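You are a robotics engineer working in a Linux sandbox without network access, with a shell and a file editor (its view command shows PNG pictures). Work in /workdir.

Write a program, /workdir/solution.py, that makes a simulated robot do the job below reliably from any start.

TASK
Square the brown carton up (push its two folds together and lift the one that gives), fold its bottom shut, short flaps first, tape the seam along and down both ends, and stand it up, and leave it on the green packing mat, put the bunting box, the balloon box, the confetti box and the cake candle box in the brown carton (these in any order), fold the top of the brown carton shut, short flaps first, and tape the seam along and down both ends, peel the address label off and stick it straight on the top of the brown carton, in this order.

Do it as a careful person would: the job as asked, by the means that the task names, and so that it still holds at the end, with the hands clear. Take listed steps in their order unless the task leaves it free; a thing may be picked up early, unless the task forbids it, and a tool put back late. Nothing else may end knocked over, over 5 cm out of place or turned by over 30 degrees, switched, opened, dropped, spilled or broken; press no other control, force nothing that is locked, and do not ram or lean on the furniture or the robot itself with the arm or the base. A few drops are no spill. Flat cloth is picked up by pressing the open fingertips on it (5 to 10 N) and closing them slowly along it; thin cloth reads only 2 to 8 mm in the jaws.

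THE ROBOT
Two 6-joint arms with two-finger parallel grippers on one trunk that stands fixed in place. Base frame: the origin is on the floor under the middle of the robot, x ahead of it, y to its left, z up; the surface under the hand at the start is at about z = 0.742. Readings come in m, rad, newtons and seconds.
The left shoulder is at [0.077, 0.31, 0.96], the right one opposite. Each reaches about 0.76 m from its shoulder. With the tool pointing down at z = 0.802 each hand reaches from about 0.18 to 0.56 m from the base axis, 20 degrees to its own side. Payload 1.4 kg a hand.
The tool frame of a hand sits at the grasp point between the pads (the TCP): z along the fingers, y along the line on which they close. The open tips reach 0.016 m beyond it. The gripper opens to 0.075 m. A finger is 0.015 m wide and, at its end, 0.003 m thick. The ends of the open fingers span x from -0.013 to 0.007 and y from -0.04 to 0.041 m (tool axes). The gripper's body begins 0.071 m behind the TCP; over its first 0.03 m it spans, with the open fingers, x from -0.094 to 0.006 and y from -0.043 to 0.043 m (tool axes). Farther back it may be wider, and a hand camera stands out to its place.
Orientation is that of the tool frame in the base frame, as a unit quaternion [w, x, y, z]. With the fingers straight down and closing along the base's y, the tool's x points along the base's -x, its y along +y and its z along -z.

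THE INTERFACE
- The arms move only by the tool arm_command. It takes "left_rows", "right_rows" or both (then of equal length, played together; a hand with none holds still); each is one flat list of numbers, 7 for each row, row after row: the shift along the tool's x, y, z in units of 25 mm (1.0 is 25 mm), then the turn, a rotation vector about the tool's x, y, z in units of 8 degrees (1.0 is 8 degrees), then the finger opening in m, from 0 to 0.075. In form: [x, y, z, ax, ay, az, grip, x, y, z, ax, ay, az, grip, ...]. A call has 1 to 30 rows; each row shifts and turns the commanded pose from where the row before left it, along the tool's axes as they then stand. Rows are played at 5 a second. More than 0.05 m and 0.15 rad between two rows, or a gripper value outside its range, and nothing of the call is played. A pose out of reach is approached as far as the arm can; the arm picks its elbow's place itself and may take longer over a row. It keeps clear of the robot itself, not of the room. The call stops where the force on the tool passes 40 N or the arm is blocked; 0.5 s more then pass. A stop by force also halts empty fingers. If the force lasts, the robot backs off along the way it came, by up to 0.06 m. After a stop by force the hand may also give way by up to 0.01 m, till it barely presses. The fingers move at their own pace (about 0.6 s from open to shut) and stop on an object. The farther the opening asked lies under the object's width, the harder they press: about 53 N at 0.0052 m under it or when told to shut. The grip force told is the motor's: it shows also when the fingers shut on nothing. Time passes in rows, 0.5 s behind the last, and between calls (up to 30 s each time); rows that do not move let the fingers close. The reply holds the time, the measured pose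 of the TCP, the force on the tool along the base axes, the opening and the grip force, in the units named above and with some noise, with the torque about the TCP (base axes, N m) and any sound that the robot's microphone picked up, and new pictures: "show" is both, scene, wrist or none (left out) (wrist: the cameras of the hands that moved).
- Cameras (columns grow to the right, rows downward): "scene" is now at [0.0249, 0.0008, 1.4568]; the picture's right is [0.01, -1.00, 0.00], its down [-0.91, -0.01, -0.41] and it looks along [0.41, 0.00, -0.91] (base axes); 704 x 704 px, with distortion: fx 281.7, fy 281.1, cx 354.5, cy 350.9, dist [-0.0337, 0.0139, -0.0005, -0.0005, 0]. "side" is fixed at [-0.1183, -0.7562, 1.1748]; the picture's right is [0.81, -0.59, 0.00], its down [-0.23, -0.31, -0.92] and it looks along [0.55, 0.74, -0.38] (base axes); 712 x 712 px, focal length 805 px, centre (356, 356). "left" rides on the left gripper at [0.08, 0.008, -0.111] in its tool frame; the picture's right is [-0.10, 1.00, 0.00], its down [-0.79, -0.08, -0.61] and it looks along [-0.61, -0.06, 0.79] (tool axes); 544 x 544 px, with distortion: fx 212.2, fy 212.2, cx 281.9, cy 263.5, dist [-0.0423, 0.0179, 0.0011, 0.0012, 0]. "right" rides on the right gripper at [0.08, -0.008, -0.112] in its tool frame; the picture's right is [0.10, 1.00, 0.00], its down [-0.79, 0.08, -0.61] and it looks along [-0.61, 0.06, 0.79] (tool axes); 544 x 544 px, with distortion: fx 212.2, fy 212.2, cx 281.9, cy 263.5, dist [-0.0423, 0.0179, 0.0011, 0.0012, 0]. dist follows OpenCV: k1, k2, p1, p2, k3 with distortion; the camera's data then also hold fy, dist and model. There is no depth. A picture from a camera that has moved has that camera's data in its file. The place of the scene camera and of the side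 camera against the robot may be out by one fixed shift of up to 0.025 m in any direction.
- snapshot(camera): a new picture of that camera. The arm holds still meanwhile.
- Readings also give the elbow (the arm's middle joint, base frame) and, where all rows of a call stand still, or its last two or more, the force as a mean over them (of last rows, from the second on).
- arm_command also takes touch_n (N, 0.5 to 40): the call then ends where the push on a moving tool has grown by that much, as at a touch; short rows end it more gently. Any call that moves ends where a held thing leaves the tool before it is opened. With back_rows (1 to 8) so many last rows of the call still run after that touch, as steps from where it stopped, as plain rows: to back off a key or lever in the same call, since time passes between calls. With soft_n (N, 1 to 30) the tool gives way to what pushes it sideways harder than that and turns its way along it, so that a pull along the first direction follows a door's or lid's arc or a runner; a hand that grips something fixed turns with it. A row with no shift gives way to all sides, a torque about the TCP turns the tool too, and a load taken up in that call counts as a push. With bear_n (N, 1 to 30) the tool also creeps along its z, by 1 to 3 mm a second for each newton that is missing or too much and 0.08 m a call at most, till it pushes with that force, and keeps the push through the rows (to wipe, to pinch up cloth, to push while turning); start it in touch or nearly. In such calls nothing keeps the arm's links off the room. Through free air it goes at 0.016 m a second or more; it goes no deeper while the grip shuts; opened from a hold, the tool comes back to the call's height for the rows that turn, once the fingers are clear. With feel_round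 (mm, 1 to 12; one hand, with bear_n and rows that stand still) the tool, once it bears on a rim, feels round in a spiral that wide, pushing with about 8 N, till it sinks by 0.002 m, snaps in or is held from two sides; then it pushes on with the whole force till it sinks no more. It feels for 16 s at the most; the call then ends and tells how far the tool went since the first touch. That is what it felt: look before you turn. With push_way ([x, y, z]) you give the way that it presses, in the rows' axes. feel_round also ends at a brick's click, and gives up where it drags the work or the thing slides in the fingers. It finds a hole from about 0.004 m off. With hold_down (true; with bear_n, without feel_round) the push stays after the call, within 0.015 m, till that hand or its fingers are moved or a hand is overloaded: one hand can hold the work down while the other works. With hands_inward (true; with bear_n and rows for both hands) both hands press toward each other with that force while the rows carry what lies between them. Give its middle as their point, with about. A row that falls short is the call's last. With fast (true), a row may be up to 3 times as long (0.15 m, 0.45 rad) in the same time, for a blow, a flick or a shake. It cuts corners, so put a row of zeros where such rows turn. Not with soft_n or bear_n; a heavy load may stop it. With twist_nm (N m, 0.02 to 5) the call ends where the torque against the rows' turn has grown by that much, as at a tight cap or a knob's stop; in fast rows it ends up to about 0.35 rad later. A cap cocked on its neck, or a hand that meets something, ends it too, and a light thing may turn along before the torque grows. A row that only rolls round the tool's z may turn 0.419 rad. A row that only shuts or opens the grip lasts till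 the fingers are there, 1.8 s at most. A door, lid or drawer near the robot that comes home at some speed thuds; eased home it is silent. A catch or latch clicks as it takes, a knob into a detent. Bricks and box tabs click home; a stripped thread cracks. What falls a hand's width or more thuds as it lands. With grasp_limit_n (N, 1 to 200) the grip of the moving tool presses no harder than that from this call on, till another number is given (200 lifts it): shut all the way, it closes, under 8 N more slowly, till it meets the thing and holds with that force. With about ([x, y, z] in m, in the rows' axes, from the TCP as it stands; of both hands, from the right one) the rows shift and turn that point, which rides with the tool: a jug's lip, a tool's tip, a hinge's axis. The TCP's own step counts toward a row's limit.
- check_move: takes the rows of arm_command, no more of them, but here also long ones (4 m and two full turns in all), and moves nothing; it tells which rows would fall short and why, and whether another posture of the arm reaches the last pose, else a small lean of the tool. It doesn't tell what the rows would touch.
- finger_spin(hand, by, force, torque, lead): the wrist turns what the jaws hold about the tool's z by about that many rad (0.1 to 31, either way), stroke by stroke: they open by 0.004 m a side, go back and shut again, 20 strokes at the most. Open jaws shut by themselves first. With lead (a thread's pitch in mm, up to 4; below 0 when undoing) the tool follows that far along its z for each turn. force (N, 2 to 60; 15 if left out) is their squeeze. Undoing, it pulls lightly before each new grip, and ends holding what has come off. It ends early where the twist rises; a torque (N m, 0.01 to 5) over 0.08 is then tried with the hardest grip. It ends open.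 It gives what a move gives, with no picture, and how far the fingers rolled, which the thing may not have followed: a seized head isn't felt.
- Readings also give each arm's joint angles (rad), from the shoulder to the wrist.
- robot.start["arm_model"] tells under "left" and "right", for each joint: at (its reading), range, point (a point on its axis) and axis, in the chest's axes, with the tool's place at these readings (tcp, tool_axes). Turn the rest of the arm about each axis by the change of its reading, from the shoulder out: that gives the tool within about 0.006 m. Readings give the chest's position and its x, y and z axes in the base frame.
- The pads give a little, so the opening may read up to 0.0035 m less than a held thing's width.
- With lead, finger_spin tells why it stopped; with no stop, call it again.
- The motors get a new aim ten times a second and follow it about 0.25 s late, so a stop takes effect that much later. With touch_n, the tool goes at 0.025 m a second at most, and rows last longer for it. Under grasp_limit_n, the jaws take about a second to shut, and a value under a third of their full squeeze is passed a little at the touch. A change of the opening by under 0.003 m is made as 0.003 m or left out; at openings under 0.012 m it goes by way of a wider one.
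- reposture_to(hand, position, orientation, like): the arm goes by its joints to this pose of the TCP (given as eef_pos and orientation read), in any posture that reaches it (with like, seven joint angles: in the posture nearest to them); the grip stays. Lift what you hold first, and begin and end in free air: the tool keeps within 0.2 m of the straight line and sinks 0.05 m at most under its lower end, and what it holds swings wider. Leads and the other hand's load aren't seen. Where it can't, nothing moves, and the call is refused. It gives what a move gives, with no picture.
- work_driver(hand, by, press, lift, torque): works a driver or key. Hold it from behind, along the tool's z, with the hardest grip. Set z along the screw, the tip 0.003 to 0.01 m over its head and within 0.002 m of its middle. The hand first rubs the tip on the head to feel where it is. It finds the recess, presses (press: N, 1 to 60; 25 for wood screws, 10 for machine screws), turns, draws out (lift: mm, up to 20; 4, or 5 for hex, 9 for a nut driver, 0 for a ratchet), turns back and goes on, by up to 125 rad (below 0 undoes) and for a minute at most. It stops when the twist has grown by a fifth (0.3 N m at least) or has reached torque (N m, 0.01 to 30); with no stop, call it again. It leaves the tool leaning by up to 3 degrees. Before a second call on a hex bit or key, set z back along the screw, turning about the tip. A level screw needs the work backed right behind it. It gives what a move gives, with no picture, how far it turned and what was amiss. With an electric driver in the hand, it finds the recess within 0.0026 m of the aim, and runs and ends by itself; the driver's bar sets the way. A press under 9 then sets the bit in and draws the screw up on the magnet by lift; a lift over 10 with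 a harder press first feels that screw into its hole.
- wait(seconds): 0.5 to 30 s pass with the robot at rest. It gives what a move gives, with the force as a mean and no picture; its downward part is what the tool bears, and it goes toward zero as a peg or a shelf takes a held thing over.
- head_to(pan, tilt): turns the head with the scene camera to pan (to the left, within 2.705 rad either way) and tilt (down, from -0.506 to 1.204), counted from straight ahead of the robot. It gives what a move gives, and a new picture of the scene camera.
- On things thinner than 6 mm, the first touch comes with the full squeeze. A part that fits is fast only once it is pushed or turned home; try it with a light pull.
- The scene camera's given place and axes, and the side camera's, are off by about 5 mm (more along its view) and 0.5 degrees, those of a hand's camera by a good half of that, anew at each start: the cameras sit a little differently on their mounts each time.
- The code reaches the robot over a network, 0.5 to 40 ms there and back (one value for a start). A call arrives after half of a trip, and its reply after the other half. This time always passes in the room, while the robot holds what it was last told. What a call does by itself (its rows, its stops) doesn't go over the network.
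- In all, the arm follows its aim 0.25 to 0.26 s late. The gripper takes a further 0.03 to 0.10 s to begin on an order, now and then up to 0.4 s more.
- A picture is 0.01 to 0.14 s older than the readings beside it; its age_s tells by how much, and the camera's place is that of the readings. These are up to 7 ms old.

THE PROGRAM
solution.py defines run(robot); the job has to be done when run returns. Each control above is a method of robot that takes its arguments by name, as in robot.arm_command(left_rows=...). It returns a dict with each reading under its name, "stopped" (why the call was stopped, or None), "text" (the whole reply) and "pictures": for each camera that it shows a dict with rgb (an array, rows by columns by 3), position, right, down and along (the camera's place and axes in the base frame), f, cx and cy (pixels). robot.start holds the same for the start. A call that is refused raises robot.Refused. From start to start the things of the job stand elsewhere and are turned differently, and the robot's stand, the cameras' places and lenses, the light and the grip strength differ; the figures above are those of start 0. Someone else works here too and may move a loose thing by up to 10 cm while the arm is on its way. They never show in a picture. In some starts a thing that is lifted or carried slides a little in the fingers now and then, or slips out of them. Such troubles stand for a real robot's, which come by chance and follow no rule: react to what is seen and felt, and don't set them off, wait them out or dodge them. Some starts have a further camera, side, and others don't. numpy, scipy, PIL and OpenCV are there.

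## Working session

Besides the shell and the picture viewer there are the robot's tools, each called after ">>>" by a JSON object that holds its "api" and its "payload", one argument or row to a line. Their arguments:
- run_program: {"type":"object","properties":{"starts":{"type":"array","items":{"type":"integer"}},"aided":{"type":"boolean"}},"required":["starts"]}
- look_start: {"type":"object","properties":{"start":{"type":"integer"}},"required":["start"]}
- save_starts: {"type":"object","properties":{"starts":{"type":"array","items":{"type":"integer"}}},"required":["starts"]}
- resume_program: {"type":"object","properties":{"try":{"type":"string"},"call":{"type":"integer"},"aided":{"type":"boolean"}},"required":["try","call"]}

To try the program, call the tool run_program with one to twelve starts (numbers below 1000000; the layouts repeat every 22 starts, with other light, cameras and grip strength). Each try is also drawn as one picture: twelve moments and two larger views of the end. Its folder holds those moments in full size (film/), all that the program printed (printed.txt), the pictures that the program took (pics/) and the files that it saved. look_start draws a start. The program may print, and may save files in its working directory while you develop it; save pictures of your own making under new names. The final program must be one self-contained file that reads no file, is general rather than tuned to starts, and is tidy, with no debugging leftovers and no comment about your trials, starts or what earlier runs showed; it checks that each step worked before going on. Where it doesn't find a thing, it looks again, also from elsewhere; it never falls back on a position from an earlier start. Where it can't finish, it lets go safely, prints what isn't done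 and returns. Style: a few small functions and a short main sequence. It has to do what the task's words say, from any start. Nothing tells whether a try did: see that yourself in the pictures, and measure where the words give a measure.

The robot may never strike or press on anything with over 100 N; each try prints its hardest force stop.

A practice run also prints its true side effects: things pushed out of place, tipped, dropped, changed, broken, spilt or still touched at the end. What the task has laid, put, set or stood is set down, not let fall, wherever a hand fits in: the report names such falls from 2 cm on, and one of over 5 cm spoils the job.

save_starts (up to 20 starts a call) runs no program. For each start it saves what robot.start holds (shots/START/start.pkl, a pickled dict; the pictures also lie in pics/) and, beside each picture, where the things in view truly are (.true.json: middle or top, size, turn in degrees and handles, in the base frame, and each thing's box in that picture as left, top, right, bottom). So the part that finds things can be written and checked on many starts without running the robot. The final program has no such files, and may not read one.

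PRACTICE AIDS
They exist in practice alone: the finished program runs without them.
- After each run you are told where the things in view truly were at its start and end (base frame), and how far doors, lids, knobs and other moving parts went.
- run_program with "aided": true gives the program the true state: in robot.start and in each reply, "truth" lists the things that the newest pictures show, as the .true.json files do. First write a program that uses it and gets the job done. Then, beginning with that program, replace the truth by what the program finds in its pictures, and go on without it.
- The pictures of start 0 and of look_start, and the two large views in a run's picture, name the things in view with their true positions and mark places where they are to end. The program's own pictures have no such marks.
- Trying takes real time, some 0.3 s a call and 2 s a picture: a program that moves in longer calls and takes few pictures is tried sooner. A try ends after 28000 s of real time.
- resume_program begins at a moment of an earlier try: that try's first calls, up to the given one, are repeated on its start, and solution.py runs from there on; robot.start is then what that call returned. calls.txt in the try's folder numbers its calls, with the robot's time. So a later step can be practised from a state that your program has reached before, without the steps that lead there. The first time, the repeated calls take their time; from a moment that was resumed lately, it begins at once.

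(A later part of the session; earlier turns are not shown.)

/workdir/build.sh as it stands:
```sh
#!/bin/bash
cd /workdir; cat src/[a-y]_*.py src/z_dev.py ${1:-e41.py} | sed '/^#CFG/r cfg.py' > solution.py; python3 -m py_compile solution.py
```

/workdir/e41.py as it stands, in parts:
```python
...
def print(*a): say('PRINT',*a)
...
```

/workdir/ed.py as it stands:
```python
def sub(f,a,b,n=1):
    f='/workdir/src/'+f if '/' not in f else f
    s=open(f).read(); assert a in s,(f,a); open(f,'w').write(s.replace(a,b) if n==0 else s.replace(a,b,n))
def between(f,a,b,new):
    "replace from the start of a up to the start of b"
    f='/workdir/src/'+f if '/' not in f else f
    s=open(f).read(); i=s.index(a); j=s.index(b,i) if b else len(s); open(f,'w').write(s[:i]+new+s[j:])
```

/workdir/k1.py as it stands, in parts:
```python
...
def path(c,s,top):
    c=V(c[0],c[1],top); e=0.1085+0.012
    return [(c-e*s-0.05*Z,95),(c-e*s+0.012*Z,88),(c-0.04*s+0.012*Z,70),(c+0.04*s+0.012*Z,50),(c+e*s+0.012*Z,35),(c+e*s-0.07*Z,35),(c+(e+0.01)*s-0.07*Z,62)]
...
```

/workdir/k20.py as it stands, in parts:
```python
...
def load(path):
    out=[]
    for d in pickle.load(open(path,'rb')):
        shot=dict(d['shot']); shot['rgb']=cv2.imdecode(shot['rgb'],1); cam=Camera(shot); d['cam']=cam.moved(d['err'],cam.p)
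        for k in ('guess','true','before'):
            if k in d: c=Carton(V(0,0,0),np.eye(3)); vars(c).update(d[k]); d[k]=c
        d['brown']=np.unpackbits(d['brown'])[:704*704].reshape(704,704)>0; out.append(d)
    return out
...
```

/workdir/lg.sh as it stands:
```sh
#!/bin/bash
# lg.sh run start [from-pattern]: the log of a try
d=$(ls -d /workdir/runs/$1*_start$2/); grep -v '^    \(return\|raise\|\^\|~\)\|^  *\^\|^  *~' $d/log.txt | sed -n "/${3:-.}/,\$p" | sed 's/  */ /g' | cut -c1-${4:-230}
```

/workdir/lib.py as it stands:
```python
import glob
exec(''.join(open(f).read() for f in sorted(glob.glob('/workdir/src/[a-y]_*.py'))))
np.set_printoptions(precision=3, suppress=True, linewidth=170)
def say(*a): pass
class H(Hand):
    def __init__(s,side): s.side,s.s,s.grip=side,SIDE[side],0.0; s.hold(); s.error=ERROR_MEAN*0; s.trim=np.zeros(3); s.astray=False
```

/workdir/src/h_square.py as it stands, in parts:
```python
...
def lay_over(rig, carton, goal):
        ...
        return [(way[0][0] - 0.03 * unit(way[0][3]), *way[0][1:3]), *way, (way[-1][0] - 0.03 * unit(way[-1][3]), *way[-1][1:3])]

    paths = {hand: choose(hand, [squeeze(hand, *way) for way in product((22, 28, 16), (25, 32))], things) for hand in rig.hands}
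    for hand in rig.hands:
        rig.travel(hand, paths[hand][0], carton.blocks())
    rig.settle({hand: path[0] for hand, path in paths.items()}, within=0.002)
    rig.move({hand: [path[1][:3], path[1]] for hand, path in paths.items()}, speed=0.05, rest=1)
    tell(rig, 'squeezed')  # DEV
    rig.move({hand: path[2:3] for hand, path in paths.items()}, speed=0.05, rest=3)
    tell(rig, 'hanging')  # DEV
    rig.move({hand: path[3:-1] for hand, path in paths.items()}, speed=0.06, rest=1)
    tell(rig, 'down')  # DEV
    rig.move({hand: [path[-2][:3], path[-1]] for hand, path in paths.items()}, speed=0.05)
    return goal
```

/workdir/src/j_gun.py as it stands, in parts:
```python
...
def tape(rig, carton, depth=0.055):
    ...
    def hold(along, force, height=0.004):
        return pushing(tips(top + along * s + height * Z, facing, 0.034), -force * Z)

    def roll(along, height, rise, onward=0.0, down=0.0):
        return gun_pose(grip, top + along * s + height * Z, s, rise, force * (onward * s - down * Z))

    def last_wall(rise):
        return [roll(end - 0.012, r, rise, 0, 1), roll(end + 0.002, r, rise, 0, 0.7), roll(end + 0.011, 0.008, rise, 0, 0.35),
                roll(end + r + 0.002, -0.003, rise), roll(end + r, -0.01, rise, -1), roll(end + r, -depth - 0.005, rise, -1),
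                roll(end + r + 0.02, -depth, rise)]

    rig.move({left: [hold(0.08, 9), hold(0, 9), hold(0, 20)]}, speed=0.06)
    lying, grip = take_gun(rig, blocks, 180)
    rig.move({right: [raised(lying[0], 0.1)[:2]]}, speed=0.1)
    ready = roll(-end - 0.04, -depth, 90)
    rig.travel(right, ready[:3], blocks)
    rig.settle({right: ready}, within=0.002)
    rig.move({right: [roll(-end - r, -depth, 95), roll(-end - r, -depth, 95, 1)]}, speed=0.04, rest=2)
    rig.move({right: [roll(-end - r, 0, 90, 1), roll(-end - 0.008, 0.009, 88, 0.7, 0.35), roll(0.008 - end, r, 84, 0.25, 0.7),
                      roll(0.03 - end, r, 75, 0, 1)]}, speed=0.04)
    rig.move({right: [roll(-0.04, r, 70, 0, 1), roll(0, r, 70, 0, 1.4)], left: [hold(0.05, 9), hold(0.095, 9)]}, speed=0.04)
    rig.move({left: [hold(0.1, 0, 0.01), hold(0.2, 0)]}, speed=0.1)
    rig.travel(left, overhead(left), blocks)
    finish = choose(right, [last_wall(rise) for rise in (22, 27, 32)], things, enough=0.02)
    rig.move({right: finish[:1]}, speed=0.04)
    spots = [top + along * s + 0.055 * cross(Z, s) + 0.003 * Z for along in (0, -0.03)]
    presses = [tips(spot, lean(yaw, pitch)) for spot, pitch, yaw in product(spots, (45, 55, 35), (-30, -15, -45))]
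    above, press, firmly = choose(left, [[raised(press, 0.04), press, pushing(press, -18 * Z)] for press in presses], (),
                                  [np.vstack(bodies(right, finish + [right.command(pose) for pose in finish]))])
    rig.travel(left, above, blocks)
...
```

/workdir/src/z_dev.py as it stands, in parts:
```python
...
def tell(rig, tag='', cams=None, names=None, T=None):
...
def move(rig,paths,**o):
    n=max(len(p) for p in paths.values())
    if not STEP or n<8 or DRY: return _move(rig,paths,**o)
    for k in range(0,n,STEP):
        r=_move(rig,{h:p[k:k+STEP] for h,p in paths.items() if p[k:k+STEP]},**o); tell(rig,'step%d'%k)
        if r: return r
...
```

View /workdir/v/a.png

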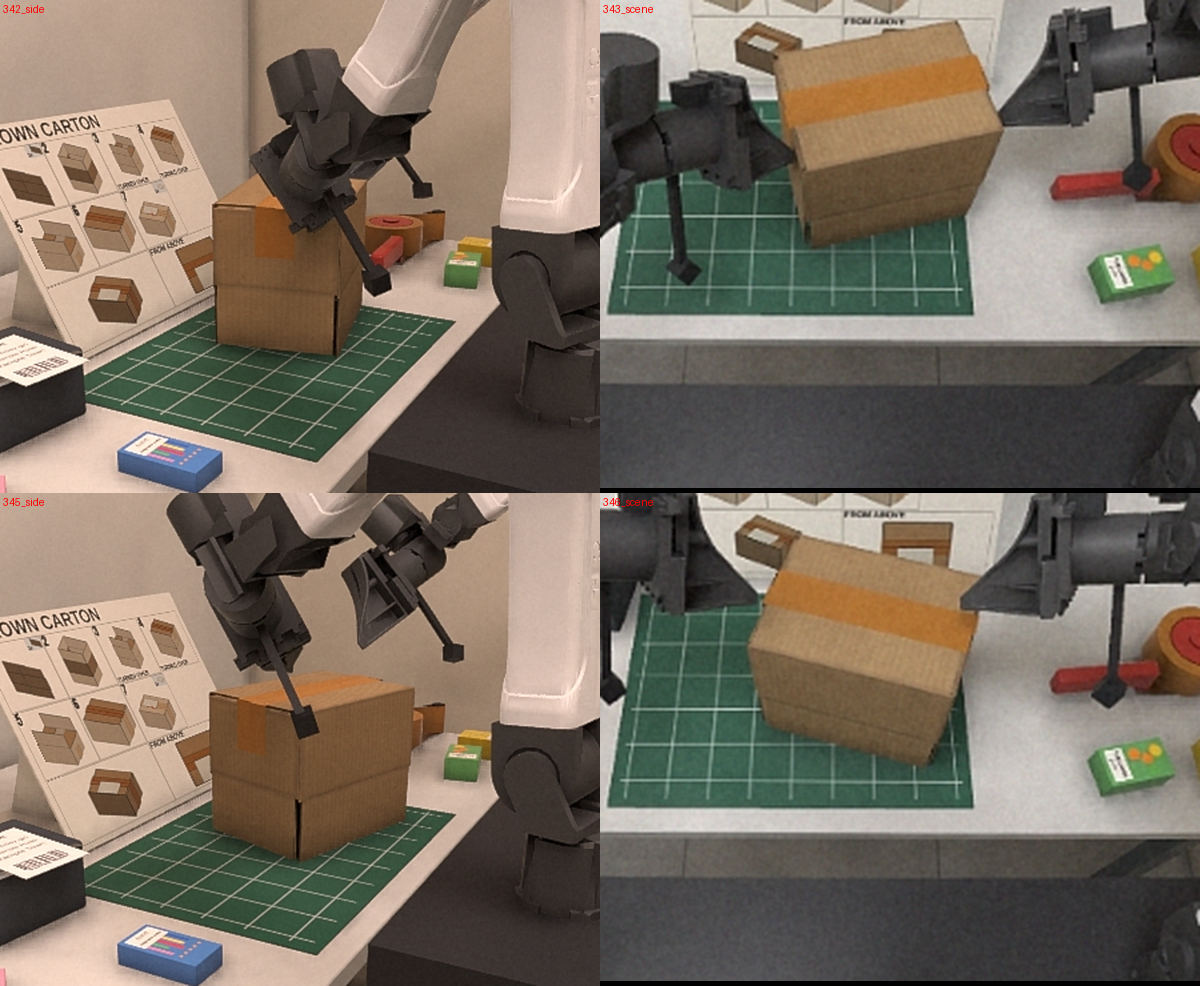

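```bash
cd /workdir && grep -n "roller" runs/075_start18/trace.txt | sed 's/.*| R tip [^f]*f/f/; s/o 0.02[0-9]* //; s/heard//' | cut -c1-110 | awk 'NR>8' | head -60
```

```text
f [ 1 -5 -6] roller s -114 x -2 z -42 rise 95 tq -0.79 : rip
f [ 1 -5 -5] roller s -114 x -0 z -28 rise 93 tq -0.75 
f [ 1 -5 -7] roller s -115 x -1 z -14 rise 92 tq -0.73 : rip
f [ 1 -2 -4] roller s -113 x 1 z 2 rise 91 tq -0.49 
f [ 0 -1 -3] roller s -94 x -0 z 12 rise 89 tq 0.07 
f [-1  0 -1] roller s -90 x -2 z 11 rise 86 tq 0.08 : rip
f [ 0 -1  0] roller s -86 x -1 z 11 rise 83 tq 0.10 
f [-1 -1 -2] roller s -83 x -2 z 11 rise 79 tq 0.10 
f [-1 -1  0] roller s -81 x -3 z 10 rise 76 tq 0.01 
f [-2 -1 -1] roller s -79 x -2 z 10 rise 75 tq -0.03 
f [ 0 -2  1] roller s -69 x -4 z 10 rise 73 tq -0.04 
f [ 0 -1  2] roller s -59 x -5 z 10 rise 72 tq -0.10 
f [ 0 -2 -1] roller s -48 x -3 z 10 rise 70 tq -0.04 
f [ 0 -1  1] roller s -37 x -3 z 10 rise 69 tq -0.08 
f [-1 -2  3] roller s -23 x -4 z 10 rise 69 tq -0.16 
f [-1 -2  2] roller s -11 x -5 z 10 rise 69 tq -0.18 
f [ 0 -2  2] roller s -6 x -4 z 10 rise 69 tq -0.18 
f [ 0 -2  4] roller s -3 x -4 z 10 rise 65 tq -0.38 
f [ 0 -2  6] roller s 2 x -1 z 10 rise 62 tq -0.45 
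f [-1 -2  4] roller s 5 x 0 z 9 rise 58 tq -0.64 
f [-2 -2  5] roller s 9 x 0 z 9 rise 55 tq -0.75 : rip
f [ 0 -1  6] roller s 12 x -1 z 9 rise 51 tq -0.77 
f [ 0 -2  6] roller s 19 x -1 z 9 rise 48 tq -0.91 
f [-1 -1  6] roller s 26 x -3 z 8 rise 44 tq -0.91 : rip
f [-1 -2  5] roller s 31 x -4 z 9 rise 41 tq -0.93 
f [-1 -2  5] roller s 37 x -4 z 9 rise 38 tq -0.99 
f [ 0 -3  5] roller s 46 x -5 z 9 rise 35 tq -0.95 : rip
f [ 0 -2  3] roller s 54 x -4 z 9 rise 32 tq -0.88 
f [ 0 -2  2] roller s 65 x -3 z 9 rise 30 tq -0.71 : rip
f [ 0 -2  3] roller s 76 x -2 z 9 rise 27 tq -0.68 : rip
f [-1 -2  2] roller s 87 x -3 z 9 rise 25 tq -0.56 
f [ 0 -3  0] roller s 97 x -2 z 10 rise 22 tq -0.42 : rip
f [ 0 -2 -3] roller s 117 x 0 z 3 rise 24 tq 0.20 
f [ 0 -3 -3] roller s 126 x -0 z -1 rise 25 tq 0.29 
f [ 1  1 -4] roller s 120 x -2 z -2 rise 22 tq 0.37 
f [ 0  6 -3] roller s 117 x -2 z -5 rise 21 tq 0.67 : rip
f [-2  3 -4] roller s 117 x -2 z -20 rise 21 tq 0.69 : rip
f [-1  4 -2] roller s 117 x -2 z -33 rise 21 tq 0.61 
f [-1  5 -3] roller s 117 x -2 z -49 rise 21 tq 0.52 
f [ 0  5 -4] roller s 118 x -4 z -57 rise 21 tq 0.55 : rip
f [-1 -2 -3] roller s 125 x -6 z -52 rise 21 tq 0.33 
f [-1 -3 -5] roller s 140 x -1 z -54 rise 22 tq 0.26 
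f [ 1  2 -4] roller s 142 x -2 z -61 rise 34 tq 0.28 
f [ 1  2 -4] roller s 150 x -2 z -63 rise 46 tq 0.25 
f [ 1  2 -5] roller s 155 x 0 z -43 rise 53 tq 0.20 
f [ 0  1 -5] roller s 157 x -1 z -6 rise 53 tq 0.26 
f [-1  1 -4] roller s 158 x -1 z 32 rise 54 tq 0.29 
f [ 1  0 -5] roller s 161 x 0 z 67 rise 55 tq 0.24 : snap
f [ 1  3 -4] roller s 127 x -0 z 71 rise 57 tq 0.16 
f [ 1  2 -4] roller s 95 x -4 z 71 rise 59 tq 0.21 
f [ 1  3 -4] roller s 64 x -3 z 72 rise 61 tq 0.18 
f [ 2  2 -3] roller s 31 x -3 z 70 rise 63 tq 0.19 
f [ 1  2 -3] roller s -1 x -1 z 72 rise 65 tq 0.17 
f [-2  0 -4] roller s -71 x -5 z 51 rise 54 tq 0.22 
f [ 0  0 -4] roller s -141 x -20 z 40 rise 43 tq 0.31 
f [-1 -1 -6] roller s -204 x -37 z 32 rise 32 tq 0.27 
f [ 0  1 -3] roller s -262 x -54 z 27 rise 21 tq 0.27 
f [-1  0 -5] roller s -314 x -72 z 26 rise 11 tq 0.29 
f [ 0  1 -5] roller s -358 x -91 z 23 rise 3 tq 0.30 
f [ 1  0 -4] roller s -401 x -108 z 16 rise -2 tq 0.26 
```

```bash
cd /workdir && python3 - <<'E'
from ed import *
between('j_gun.py',"    def last_wall(rise):","    rig.move({left: [hold(0.08, 9)","""    def last_wall(rise):
        return [roll(end - 0.012, r, rise, 0, 1.6), roll(end + 0.002, r, rise, 0, 1), roll(end + 0.011, 0.008, rise, 0, 0.45),
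                roll(end + r + 0.002, -0.003, rise), roll(end + r, -0.01, rise, -1.3), roll(end + r, -depth - 0.005, rise, -1.3),
                roll(end + r + 0.02, -depth, rise)]

""")
between('j_gun.py',"    rig.move({right: [roll(-end - r, -depth, 95), ","    rig.move({left: [hold(0.1, 0, 0.01)","""    rig.move({right: [roll(-end - r, -depth, 95), roll(-end - r, -depth, 95, 1.2)]}, speed=0.04, rest=2)
    rig.move({right: [roll(-end - r, 0, 90, 1.2), roll(-end - 0.008, 0.009, 88, 0.7, 0.6), roll(0.004 - end, r, 85, 0.25, 1.8),
                      roll(0.03 - end, r, 75, 0, 2.4)]}, speed=0.04)
    rig.move({right: [roll(-0.04, r, 70, 0, 2.4), roll(0, r, 70, 0, 2.4)], left: [hold(0.05, 9), hold(0.095, 9)]}, speed=0.04)
""")
sub('h_square.py',"    rig.move({hand: path[2:3] for hand, path in paths.items()}, speed=0.05, rest=3)\n","""    for t in (0.15,0.3,0.45,0.6,0.8):  # DEV
        rig.move({hand: [(*between(path[1], path[2], t), 0.0, path[1][3]*(1-t)+path[2][3]*t)] for hand, path in paths.items()}, speed=0.05); tell(rig,'t%.2f'%t)  # DEV
    rig.move({hand: path[2:3] for hand, path in paths.items()}, speed=0.05, rest=3)
""")
E
./build.sh
```

```text
(no output)
```

>>> {"api": "resume_program", "payload": {
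  "try": "072_start7",
  "call": 288,
  "aided": true
}}

```text
start 7: the program ran to its end; ended at 710 s after 33 calls; force stops 0; side effects: none; picture: runs/078_start7/film.png
truly, at the start (base frame, m): brown carton middle [0.454, 0.11, 0.744], turned -88.0 degrees; green packing mat top [0.435, 0.05, 0.742], turned -90.0 degrees; bunting box middle [0.458, 0.515, 0.755], turned 44.0 degrees; brown carton inside top [0.41, 0.109, 0.82], turned -88.0 degrees; balloon box middle [0.323, -0.36, 0.758], turned -169.0 degrees; confetti box middle [0.325, -0.263, 0.757], turned -109.0 degrees; cake candle box middle [0.379, 0.318, 0.751], turned 25.0 degrees; address label middle [0.562, 0.345, 0.816], turned -98.0 degrees; brown carton back bottom flap middle [0.37, -0.042, 0.753], turned to 0.0 degrees (shut 90.0, open 0.0); brown carton left bottom flap middle [0.369, 0.138, 0.75], turned to 0.0 degrees (shut 90.0, open 0.0); brown carton right bottom flap middle [0.374, -0.072, 0.746], turned to -0.0 degrees (shut 90.0, open 0.0); brown carton front bottom flap middle [0.366, 0.107, 0.744], turned to 0.0 degrees (shut 90.0, open 0.0); brown carton left wall middle [0.454, 0.14, 0.75], turned to 2.0 degrees (shut 90.0, open 0.0); brown carton back wall middle [0.459, -0.04, 0.753], turned to 178.0 degrees (shut 90.0, open 0.0); brown carton left top flap middle [0.539, 0.142, 0.75], turned to 0.0 degrees (shut 90.0, open 0.0); label feeder middle [0.588, 0.341, 0.777], turned -98.0 degrees
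truly, at the end (base frame, m): brown carton middle [0.349, 0.01, 0.868], turned -125.0 degrees; green packing mat top [0.435, 0.05, 0.742], turned -90.0 degrees; bunting box middle [0.458, 0.515, 0.755], turned 44.0 degrees; brown carton inside top [0.412, -0.034, 0.913], turned -125.0 degrees; balloon box middle [0.323, -0.36, 0.758], turned -169.0 degrees; confetti box middle [0.325, -0.477, 0.757], turned -89.0 degrees; cake candle box middle [0.385, 0.349, 0.751], turned 90.0 degrees; address label middle [0.562, 0.345, 0.816], turned -98.0 degrees; red tape gun middle [0.469, -0.43, 0.769], turned -84.0 degrees; brown carton right wall middle [0.35, -0.123, 0.868], turned to 88.7 degrees (shut 90.0, open 0.0)
truly, parts that move: brown carton back bottom flap turns from 90 (shut) to 0 (open) degrees: 0 at the start, 0 to 90.3 on the way, 90.3 at the end; brown carton left bottom flap turns from 90 (shut) to 0 (open) degrees: 0 at the start, 0 to 90 on the way, 90 at the end; brown carton right bottom flap turns from 90 (shut) to 0 (open) degrees: -0 at the start, -0 to 90 on the way, 90 at the end; brown carton front bottom flap turns from 90 (shut) to 0 (open) degrees: 0 at the start, 0 to 90.3 on the way, 90.3 at the end; brown carton left wall turns from 90 (shut) to 0 (open) degrees: 2 at the start, 2 to 88.7 on the way, 88.7 at the end; brown carton back wall turns from 90 (shut) to 0 (open) degrees: 178 at the start, 91.3 to 178 on the way, 91.3 at the end; brown carton left top flap turns from 90 (shut) to 0 (open) degrees: 0 at the start, 0 to 0 on the way, 0 at the end; brown carton front top flap turns from 90 (shut) to 0 (open) degrees: 0.2 at the start, 0.2 to 0.2 on the way, 0.2 at the end
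```

>>> {"api": "resume_program", "payload": {
  "try": "072_start18",
  "call": 267,
  "aided": true
}}

```text
start 18: the program ran to its end; ended at 781 s after 107 calls; force stops 0; side effects: none; picture: runs/079_start18/film.png
truly, at the start (base frame, m): brown carton middle [0.413, -0.004, 0.744], turned -1.0 degrees; green packing mat top [0.435, 0.0, 0.742], turned -90.0 degrees; bunting box middle [0.44, 0.447, 0.755], turned 96.0 degrees; brown carton inside top [0.413, -0.049, 0.82], turned -1.0 degrees; balloon box middle [0.337, -0.312, 0.758], turned 85.0 degrees; confetti box middle [0.334, -0.422, 0.757], turned -65.0 degrees; cake candle box middle [0.357, 0.327, 0.751], turned 117.0 degrees; address label middle [0.569, 0.35, 0.816], turned -94.0 degrees; brown carton left bottom flap middle [0.382, -0.088, 0.75], turned to 0.0 degrees (shut 90.0, open 0.0); brown carton front bottom flap middle [0.412, -0.093, 0.744], turned to 0.0 degrees (shut 90.0, open 0.0); brown carton left wall middle [0.383, -0.004, 0.75], turned to 2.0 degrees (shut 90.0, open 0.0); brown carton left top flap middle [0.384, 0.081, 0.75], turned to 0.0 degrees (shut 90.0, open 0.0); brown carton front top flap middle [0.415, 0.085, 0.744], turned to 0.0 degrees (shut 90.0, open 0.0); brown carton back bottom flap middle [0.562, -0.095, 0.753], turned to 0.0 degrees (shut 90.0, open 0.0); brown carton back wall middle [0.563, -0.006, 0.753], turned to 178.0 degrees (shut 90.0, open 0.0); red tape gun middle [0.573, -0.387, 0.769], turned 29.0 degrees
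truly, at the end (base frame, m): brown carton middle [0.415, 0.199, 0.869], turned -50.0 degrees; green packing mat top [0.435, 0.0, 0.742], turned -90.0 degrees; bunting box middle [0.44, 0.447, 0.755], turned 96.0 degrees; brown carton inside top [0.474, 0.25, 0.912], turned -50.0 degrees; balloon box middle [0.343, -0.523, 0.758], turned 90.0 degrees; confetti box middle [0.334, -0.422, 0.757], turned -65.0 degrees; cake candle box middle [0.357, 0.327, 0.751], turned 118.0 degrees; address label middle [0.569, 0.35, 0.816], turned -94.0 degrees; brown carton left wall middle [0.407, 0.328, 0.867], turned to 87.4 degrees (shut 90.0, open 0.0); brown carton left bottom flap middle [0.43, 0.299, 0.915], turned to 88.8 degrees (shut 90.0, open 0.0); brown carton left top flap middle [0.407, 0.327, 0.782], turned to 0.5 degrees (shut 90.0, open 0.0); red tape gun middle [0.478, -0.428, 0.769], turned -84.0 degrees; brown carton front bottom flap middle [0.438, 0.22, 0.942], turned to 53.0 degrees (shut 90.0, open 0.0); brown carton back bottom flap middle [0.513, 0.275, 0.941], turned to 52.8 degrees (shut 90.0, open 0.0); brown carton back wall middle [0.536, 0.294, 0.867], turned to 92.6 degrees (shut 90.0, open 0.0); brown carton front top flap middle [0.412, 0.196, 0.78], turned to -5.6 degrees (shut 90.0, open 0.0)
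truly, parts that move: brown carton left bottom flap turns from 90 (shut) to 0 (open) degrees: 0 at the start, 0 to 90 on the way, 88.8 at the end; brown carton front bottom flap turns from 90 (shut) to 0 (open) degrees: 0 at the start, 0 to 90.3 on the way, 53 at the end; brown carton left wall turns from 90 (shut) to 0 (open) degrees: 2 at the start, 2 to 88 on the way, 87.4 at the end; brown carton left top flap turns from 90 (shut) to 0 (open) degrees: 0 at the start, 0 to 0.6 on the way, 0.5 at the end; brown carton front top flap turns from 90 (shut) to 0 (open) degrees: 0 at the start, -9.1 to 0 on the way, -5.6 at the end; brown carton back bottom flap turns from 90 (shut) to 0 (open) degrees: 0 at the start, -28.4 to 90.3 on the way, 52.8 at the end; brown carton back wall turns from 90 (shut) to 0 (open) degrees: 178 at the start, 92 to 178 on the way, 92.6 at the end; brown carton right bottom flap turns from 90 (shut) to 0 (open) degrees: 82.9 at the start, 82.9 to 90 on the way, 88.8 at the end
```

```bash
cd /workdir; ./lg.sh 078 7 . 210; ./lg.sh 079 18 . 200 | tail -14;  grep -n "roller" runs/079_start18/trace.txt | sed 's/.*| R tip [^f]*f/f/; s/o 0.02[0-9]* //; s/heard//' | cut -c1-110 | awk 'NR>5' | head -45
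```

```text
resume /workdir/runs/072_start7/cp_18.pkl
== cp 18 call 288
> lay_over
[295] squeezed L [0.387 0.051 0.909] [-3. 10. 0.] R [ 0.441 -0.181 0.904] [ 1. -10. 0.] C [0.389, -0.073, 0.869] y-76.0 t90 bB=90 fB=90 lB=90 lwall=89 rB=90 rwall=89
[298] t0.15 L [0.394 0.06 0.916] [-1. 9. -2.] R [ 0.436 -0.175 0.912] [ 2. -10. -0.] C [0.389, -0.062, 0.872] y-80.0 t90 bB=90 fB=90 lB=90 lwall=89 rB=90 rwall=89
[301] t0.30 L [0.398 0.067 0.922] [-2. 10. -1.] R [ 0.432 -0.169 0.921] [ 3. -12. -0.] C [0.387, -0.056, 0.882] y-81.0 t94 bB=90 fB=90 lB=90 lwall=89 rB=90 rwall=89
[304] t0.45 L [0.402 0.075 0.93 ] [-2. 10. -2.] R [ 0.427 -0.162 0.929] [ 1. -11. -0.] C [0.384, -0.048, 0.892] y-83.0 t98 bB=90 fB=90 lB=90 lwall=89 rB=90 rwall=89
[307] t0.60 L [0.404 0.08 0.938] [-1. 9. -2.] R [ 0.422 -0.158 0.94 ] [ 3. -9. 0.] C [0.379, -0.042, 0.904] y-84.0 t103 bB=90 fB=90 lB=90 lwall=89 rB=90 rwall=89
[310] t0.80 L [0.409 0.089 0.951] [-2. 8. -0.] R [ 0.416 -0.15 0.951] [ 2. -10. -1.] C [0.374, -0.032, 0.924] y-87.0 t113 bB=90 fB=90 lB=90 lwall=89 rB=90 rwall=89
[313] hanging L [0.404 0.088 0.971] [-1. -0. 0.] R [ 0.403 -0.133 0.97 ] [ 1. -0. -0.] C [0.349, 0.01, 0.868] y-125.0 t90 bB=90 fB=90 lB=90 lwall=89 rB=90 rwall=89
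[316] down L [0.517 0.084 0.886] [-1. 0. 0.] R [ 0.517 -0.126 0.885] [-1. -0. 1.] C [0.349, 0.01, 0.868] y-125.0 t90 bB=90 bT=1 fB=90 lB=90 lwall=89 rB=90 rwall=89
[321] C [0.349, 0.01, 0.868] y-125.0 t90 rwall=89
 guess d [ 94 9 -48] yaw 27.3 skew 1.3 flaps [] | fit d [1 0 0] yaw -0.6 skew 1.3 flaps [] misfit 0.002
== cp 19 call 321
enough
 refind feeder (np.float64(0.48639334135318785), array([0.599, 0.346, 0.777])) (np.float64(0.5975548902195609), array([0.605, 0.283, 0.777]))
[278] C [0.403, -0.071, 0.868] y-74.0 t90 bB=90 fB=90 fT=-4 lB=90 lT=1 lwall=88 rB=90 rwall=88
 guess d [-2 2 0] yaw -0.3 skew 2.1 flaps [] | fit d [-2 2 0] yaw -0.4 skew 2.1 flaps [] misfit 0.001
> tape
 wrist gun 0.83 False
 [293] text: heard: rip
 [294] text: heard: rip
 [295] text: heard: rip
 [302] text: heard: snap
 refind feeder (np.float64(0.06995381264707355), array([0.599, 0.346, 0.777])) None
[374] C [0.415, 0.199, 0.869] y-50.0 t91 bB=53 fB=53 fT=-6 lB=89 lwall=87
 guess d [ 1 -297 1] yaw -25.0 skew 2.6 flaps [37, 0, 37, 1] | fit d [-2 1 1] yaw 0.5 skew 2.6 flaps [37, 0, 37, 1] misfit 0.012
== cp 22 call 374
enough
f [ 0 -4 -5] roller s -115 x -1 z -54 rise 95 tq -0.58 
f [ 1 -5 -4] roller s -115 x -1 z -54 rise 95 tq -0.83 
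f [ 1 -5 -4] roller s -115 x -1 z -54 rise 95 tq -0.85 
f [ 1 -5 -5] roller s -114 x -3 z -43 rise 95 tq -0.89 : rip
f [ 2 -7 -5] roller s -114 x -2 z -30 rise 93 tq -0.88 : rip
f [ 2 -5 -6] roller s -114 x -2 z -16 rise 92 tq -0.96 : rip
f [ 2 -5 -4] roller s -113 x -1 z -1 rise 91 tq -0.89 
f [ 1 -1 -6] roller s -115 x -17 z -9 rise 87 tq -0.44 
f [ 0 -3 -4] roller s -115 x -27 z -19 rise 85 tq -0.41 
f [ 1 -3 -4] roller s -115 x -40 z -30 rise 83 tq -0.40 
f [ 0 -3 -3] roller s -114 x -44 z -32 rise 79 tq -0.42 
f [ 0 -5 -5] roller s -114 x -51 z -37 rise 74 tq -0.52 
f [ 3 -4 -2] roller s -115 x -53 z -37 rise 71 tq -0.56 : snap
f [ 1 -7 -5] roller s -115 x -54 z -35 rise 69 tq -0.63 
f [ 3 -7 -2] roller s -116 x -55 z -34 rise 65 tq -0.85 
f [ 2 -9 -4] roller s -114 x -59 z -32 rise 62 tq -1.03 
f [  2 -10  -1] roller s -111 x -59 z -28 rise 59 tq -1.16 
f [  0 -10   0] roller s -105 x -59 z -23 rise 57 tq -1.36 
f [ 1 -9  3] roller s -97 x -56 z -19 rise 56 tq -1.45 
f [  0 -11   2] roller s -88 x -51 z -12 rise 55 tq -1.58 
f [  1 -11   4] roller s -83 x -51 z -11 rise 55 tq -1.61 
f [ 0 -2 -5] roller s -4 x -39 z -37 rise 64 tq 0.09 
f [-1 -2 -4] roller s 1 x -36 z -37 rise 62 tq 0.13 
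f [ 0  0 -3] roller s 12 x -33 z -38 rise 60 tq 0.14 
f [ 0 -1 -4] roller s 18 x -30 z -39 rise 57 tq 0.16 
f [ 0 -2 -4] roller s 27 x -28 z -38 rise 54 tq 0.12 
f [-1 -3 -5] roller s 33 x -26 z -37 rise 52 tq 0.16 
f [-1 -4 -4] roller s 42 x -23 z -36 rise 49 tq 0.23 
f [-1 -3 -4] roller s 47 x -19 z -35 rise 47 tq 0.15 
f [-1 -2 -3] roller s 55 x -17 z -33 rise 44 tq 0.19 
f [ 1 -1 -2] roller s 62 x -15 z -30 rise 41 tq 0.09 
f [ 0 -4 -2] roller s 73 x -11 z -28 rise 39 tq 0.04 
f [ 0 -2 -3] roller s 84 x -9 z -28 rise 37 tq 0.15 
f [ 0 -3 -4] roller s 96 x -7 z -28 rise 35 tq 0.24 
f [-1 -2 -4] roller s 101 x -6 z -24 rise 31 tq 0.11 
f [-1 -3 -3] roller s 113 x -3 z -23 rise 30 tq 0.22 
f [-1 -3 -4] roller s 123 x -1 z -12 rise 28 tq 0.28 
f [ 1  1 -3] roller s 126 x -0 z -6 rise 23 tq 0.31 
f [ 0  2 -3] roller s 112 x -7 z -2 rise 20 tq 0.32 
f [ 0 -1 -4] roller s 96 x -16 z 2 rise 17 tq 0.32 
f [ 0  0 -3] roller s 96 x -16 z -11 rise 17 tq 0.30 
f [-1  0 -3] roller s 96 x -16 z -25 rise 17 tq 0.28 
f [-1 -1  0] roller s 91 x -19 z -31 rise 15 tq -0.01 
f [-3 -4  0] roller s 93 x -21 z -35 rise 15 tq -0.08 
f [ 0 -4 -3] roller s 112 x -12 z -46 rise 19 tq 0.20 
```

```bash
cd /workdir && grep -n "raise_flap" runs/077_start10/trace.txt | cut -c1-190; cat scan.py | head -60; python3 - <<'E'
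import pickle,numpy as np
L=pickle.load(open('LAY.pkl','rb'))
for i in range(22):
    d=L[i]; p,R=d['carton'][:2]; print(i,d['mat'][:2].round(3),(p+R[:,0]*0.075-d['mat'])[:2].round(3),round(np.degrees(np.arctan2(R[1,1],R[0,1]))))
E
```

```text
1:76 117s square_up/raise_flap/travel rows19 | L tip [496  -1 786] f [ 0 -1 -1] o 0.0147 
2:77 123s square_up/raise_flap/travel rows22 | R tip [408 -60 809] f [-1 -1  1] o 0.0749 
3:78 0s raise_flap/confirm/head_view snapshot scene 
4:79 125s square_up/raise_flap rows5 | L tip [493   0 753] f [-1  1 19] o 0.0000 | R tip [408 -61 787] f [0 0 1] o 0.0749 
5:80 126s square_up/raise_flap/settle rows2 | R tip [408 -60 779] f [-1 -1  1] o 0.0749 
6:81 126s square_up/raise_flap/settle rows2 | R tip [409 -59 778] f [1 0 1] o 0.0749 
7:82 127s square_up/raise_flap/settle rows2 | R tip [409 -59 779] f [0 0 0] o 0.0749 
8:83 129s square_up/raise_flap rows5 | R tip [432 -55 780] f [-10  -1   9] o 0.0749 
9:84 132s square_up/raise_flap rows11 | R tip [471 -50 841] f [-3  0 -5] o 0.0749 
10:85 133s square_up/raise_flap rows6 | L tip [495  -3 815] f [ 0  0 -1] o 0.0000 | R tip [432 -54 864] f [ 0 -1 -1] o 0.0749 
"dev: kinematic feasibility of the steps"
import lib
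from lib import *
NOTES=[]
def _say(*a):
    if a[0].strip() in('choose',): NOTES.append((float(a[2]),a[1][0]+':'+str(a[-1]).split(',')[0]))
    if a[0].strip() in('stow',): NOTES.append((float(a[2]),str(a[3]).split(',')[0]+'|'+a[5].split(',')[0]))
lib.say=_say; lib.tell=lambda *a,**k:None; lib.NAMES=()
src=open('/workdir/src/z_dev.py').read(); exec(src[src.index('def why('):src.index('_move=Rig')],lib.__dict__)
class Dry(Rig):
    routes=False
    def __init__(s,mat):
        s.left,s.right=s.hands=[H('left'),H('right')]; s.mat=V(*mat); s.things={}
        for h in s.hands: h.aim=h.reading=parked(h); h.opening=0.003; h.force=np.zeros(3)
    def play(s,tracks,**o):
        for h,t in tracks.items(): h.aim=h.reading=t[-1][0]; h.grip=h.opening=t[-1][1]
    def travel(s,h,goal,blocks=()):
        if s.routes: return Rig.travel(s,h,goal,blocks)
        if h.room(goal[:2])<0: raise Failed('travel goal')
        h.aim=h.reading=goal[:2]; h.grip=goal[2]
    def grip(s,h,o,**k): h.grip=o; return {35:0.003,200:0.022}.get(k.get('grasp_limit_n'),o)
    def settle(s,poses,**k): s.move({h:[p] for h,p in poses.items()})
_ch=lib.choose_hand
def choose_hand(rig,ways,blocks,hands,enough=0.025):
    n=len(NOTES)
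    try: return _ch(rig,ways,blocks,hands,enough)
    finally: del NOTES[n:]
lib.choose_hand=choose_hand
def trial(f):
    NOTES.clear()
    try: f()
    except Failed as e: return '   X %-14s'%(min(NOTES)[1].split()[0] if NOTES and min(NOTES)[0]<-0.01 else str(e)[2:16])
    m=min(NOTES+[(0.01,'')]); return '%4d %-14s'%(m[0]*1000,(m[1].split() or [''])[0][:14] if m[0]<0.006 else '')
def stand(x,y,psi,end):
    c=Carton(V(0,0,0),LYING,90*DEG)
    if end==TOP:
        for w in WALLS: c.flaps[w,BOTTOM]=90*DEG
    else: c.flaps['back',BOTTOM]=-31*DEG
    return c.placed(V(x,y,0.8685 if end==BOTTOM else 0.794),standing(psi*DEG,end))
def table(title,f,xs,ys):
    from multiprocessing import Pool
    global _f; _f=f
    with Pool(os.cpu_count()) as p: r=p.map(_one,[(x,y) for x in xs for y in ys])
    print('##',title,' y=',ys)
    for n,x in enumerate(xs): print('%.3f'%x,*r[n*len(ys):(n+1)*len(ys)])
import os
def _one(a): return trial(lambda:_f(*a))
0 [ 0.435 -0.05 ] [ 0.019 -0.068] 25
1 [0.485 0.   ] [ 0.022 -0.025] 32
2 [0.485 0.   ] [ 0.01  -0.025] -20
3 [0.435 0.1  ] [ 0.047 -0.081] 27
4 [0.585 0.1  ] [-0.062  0.003] -7
5 [0.435 0.   ] [ 0.046 -0.039] 22
6 [ 0.485 -0.05 ] [-0.066 -0.083] 8
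7 [0.435 0.05 ] [ 0.022 -0.015] 2
8 [0.535 0.05 ] [-0.013 -0.009] -10
9 [ 0.535 -0.05 ] [-0.043 -0.049] -10
10 [ 0.535 -0.05 ] [-0.007  0.014] 8
11 [0.535 0.05 ] [-0.066 -0.012] -9
12 [0.485 0.1  ] [ 0.026 -0.041] -14
13 [0.485 0.1  ] [ 0.069 -0.087] 36
14 [0.485 0.05 ] [-0.031 -0.058] -9
15 [0.485 0.05 ] [-0.013  0.003] -32
16 [ 0.485 -0.1  ] [-0.015 -0.075] -7
17 [0.485 0.1  ] [0.061 0.012] 0
18 [0.435 0.   ] [ 0.053 -0.005] 89
19 [ 0.435 -0.05 ] [ 0.045 -0.018] 44
20 [0.485 0.   ] [ 0.002 -0.04 ] -10
21 [0.485 0.05 ] [-0.023  0.006] 21
```

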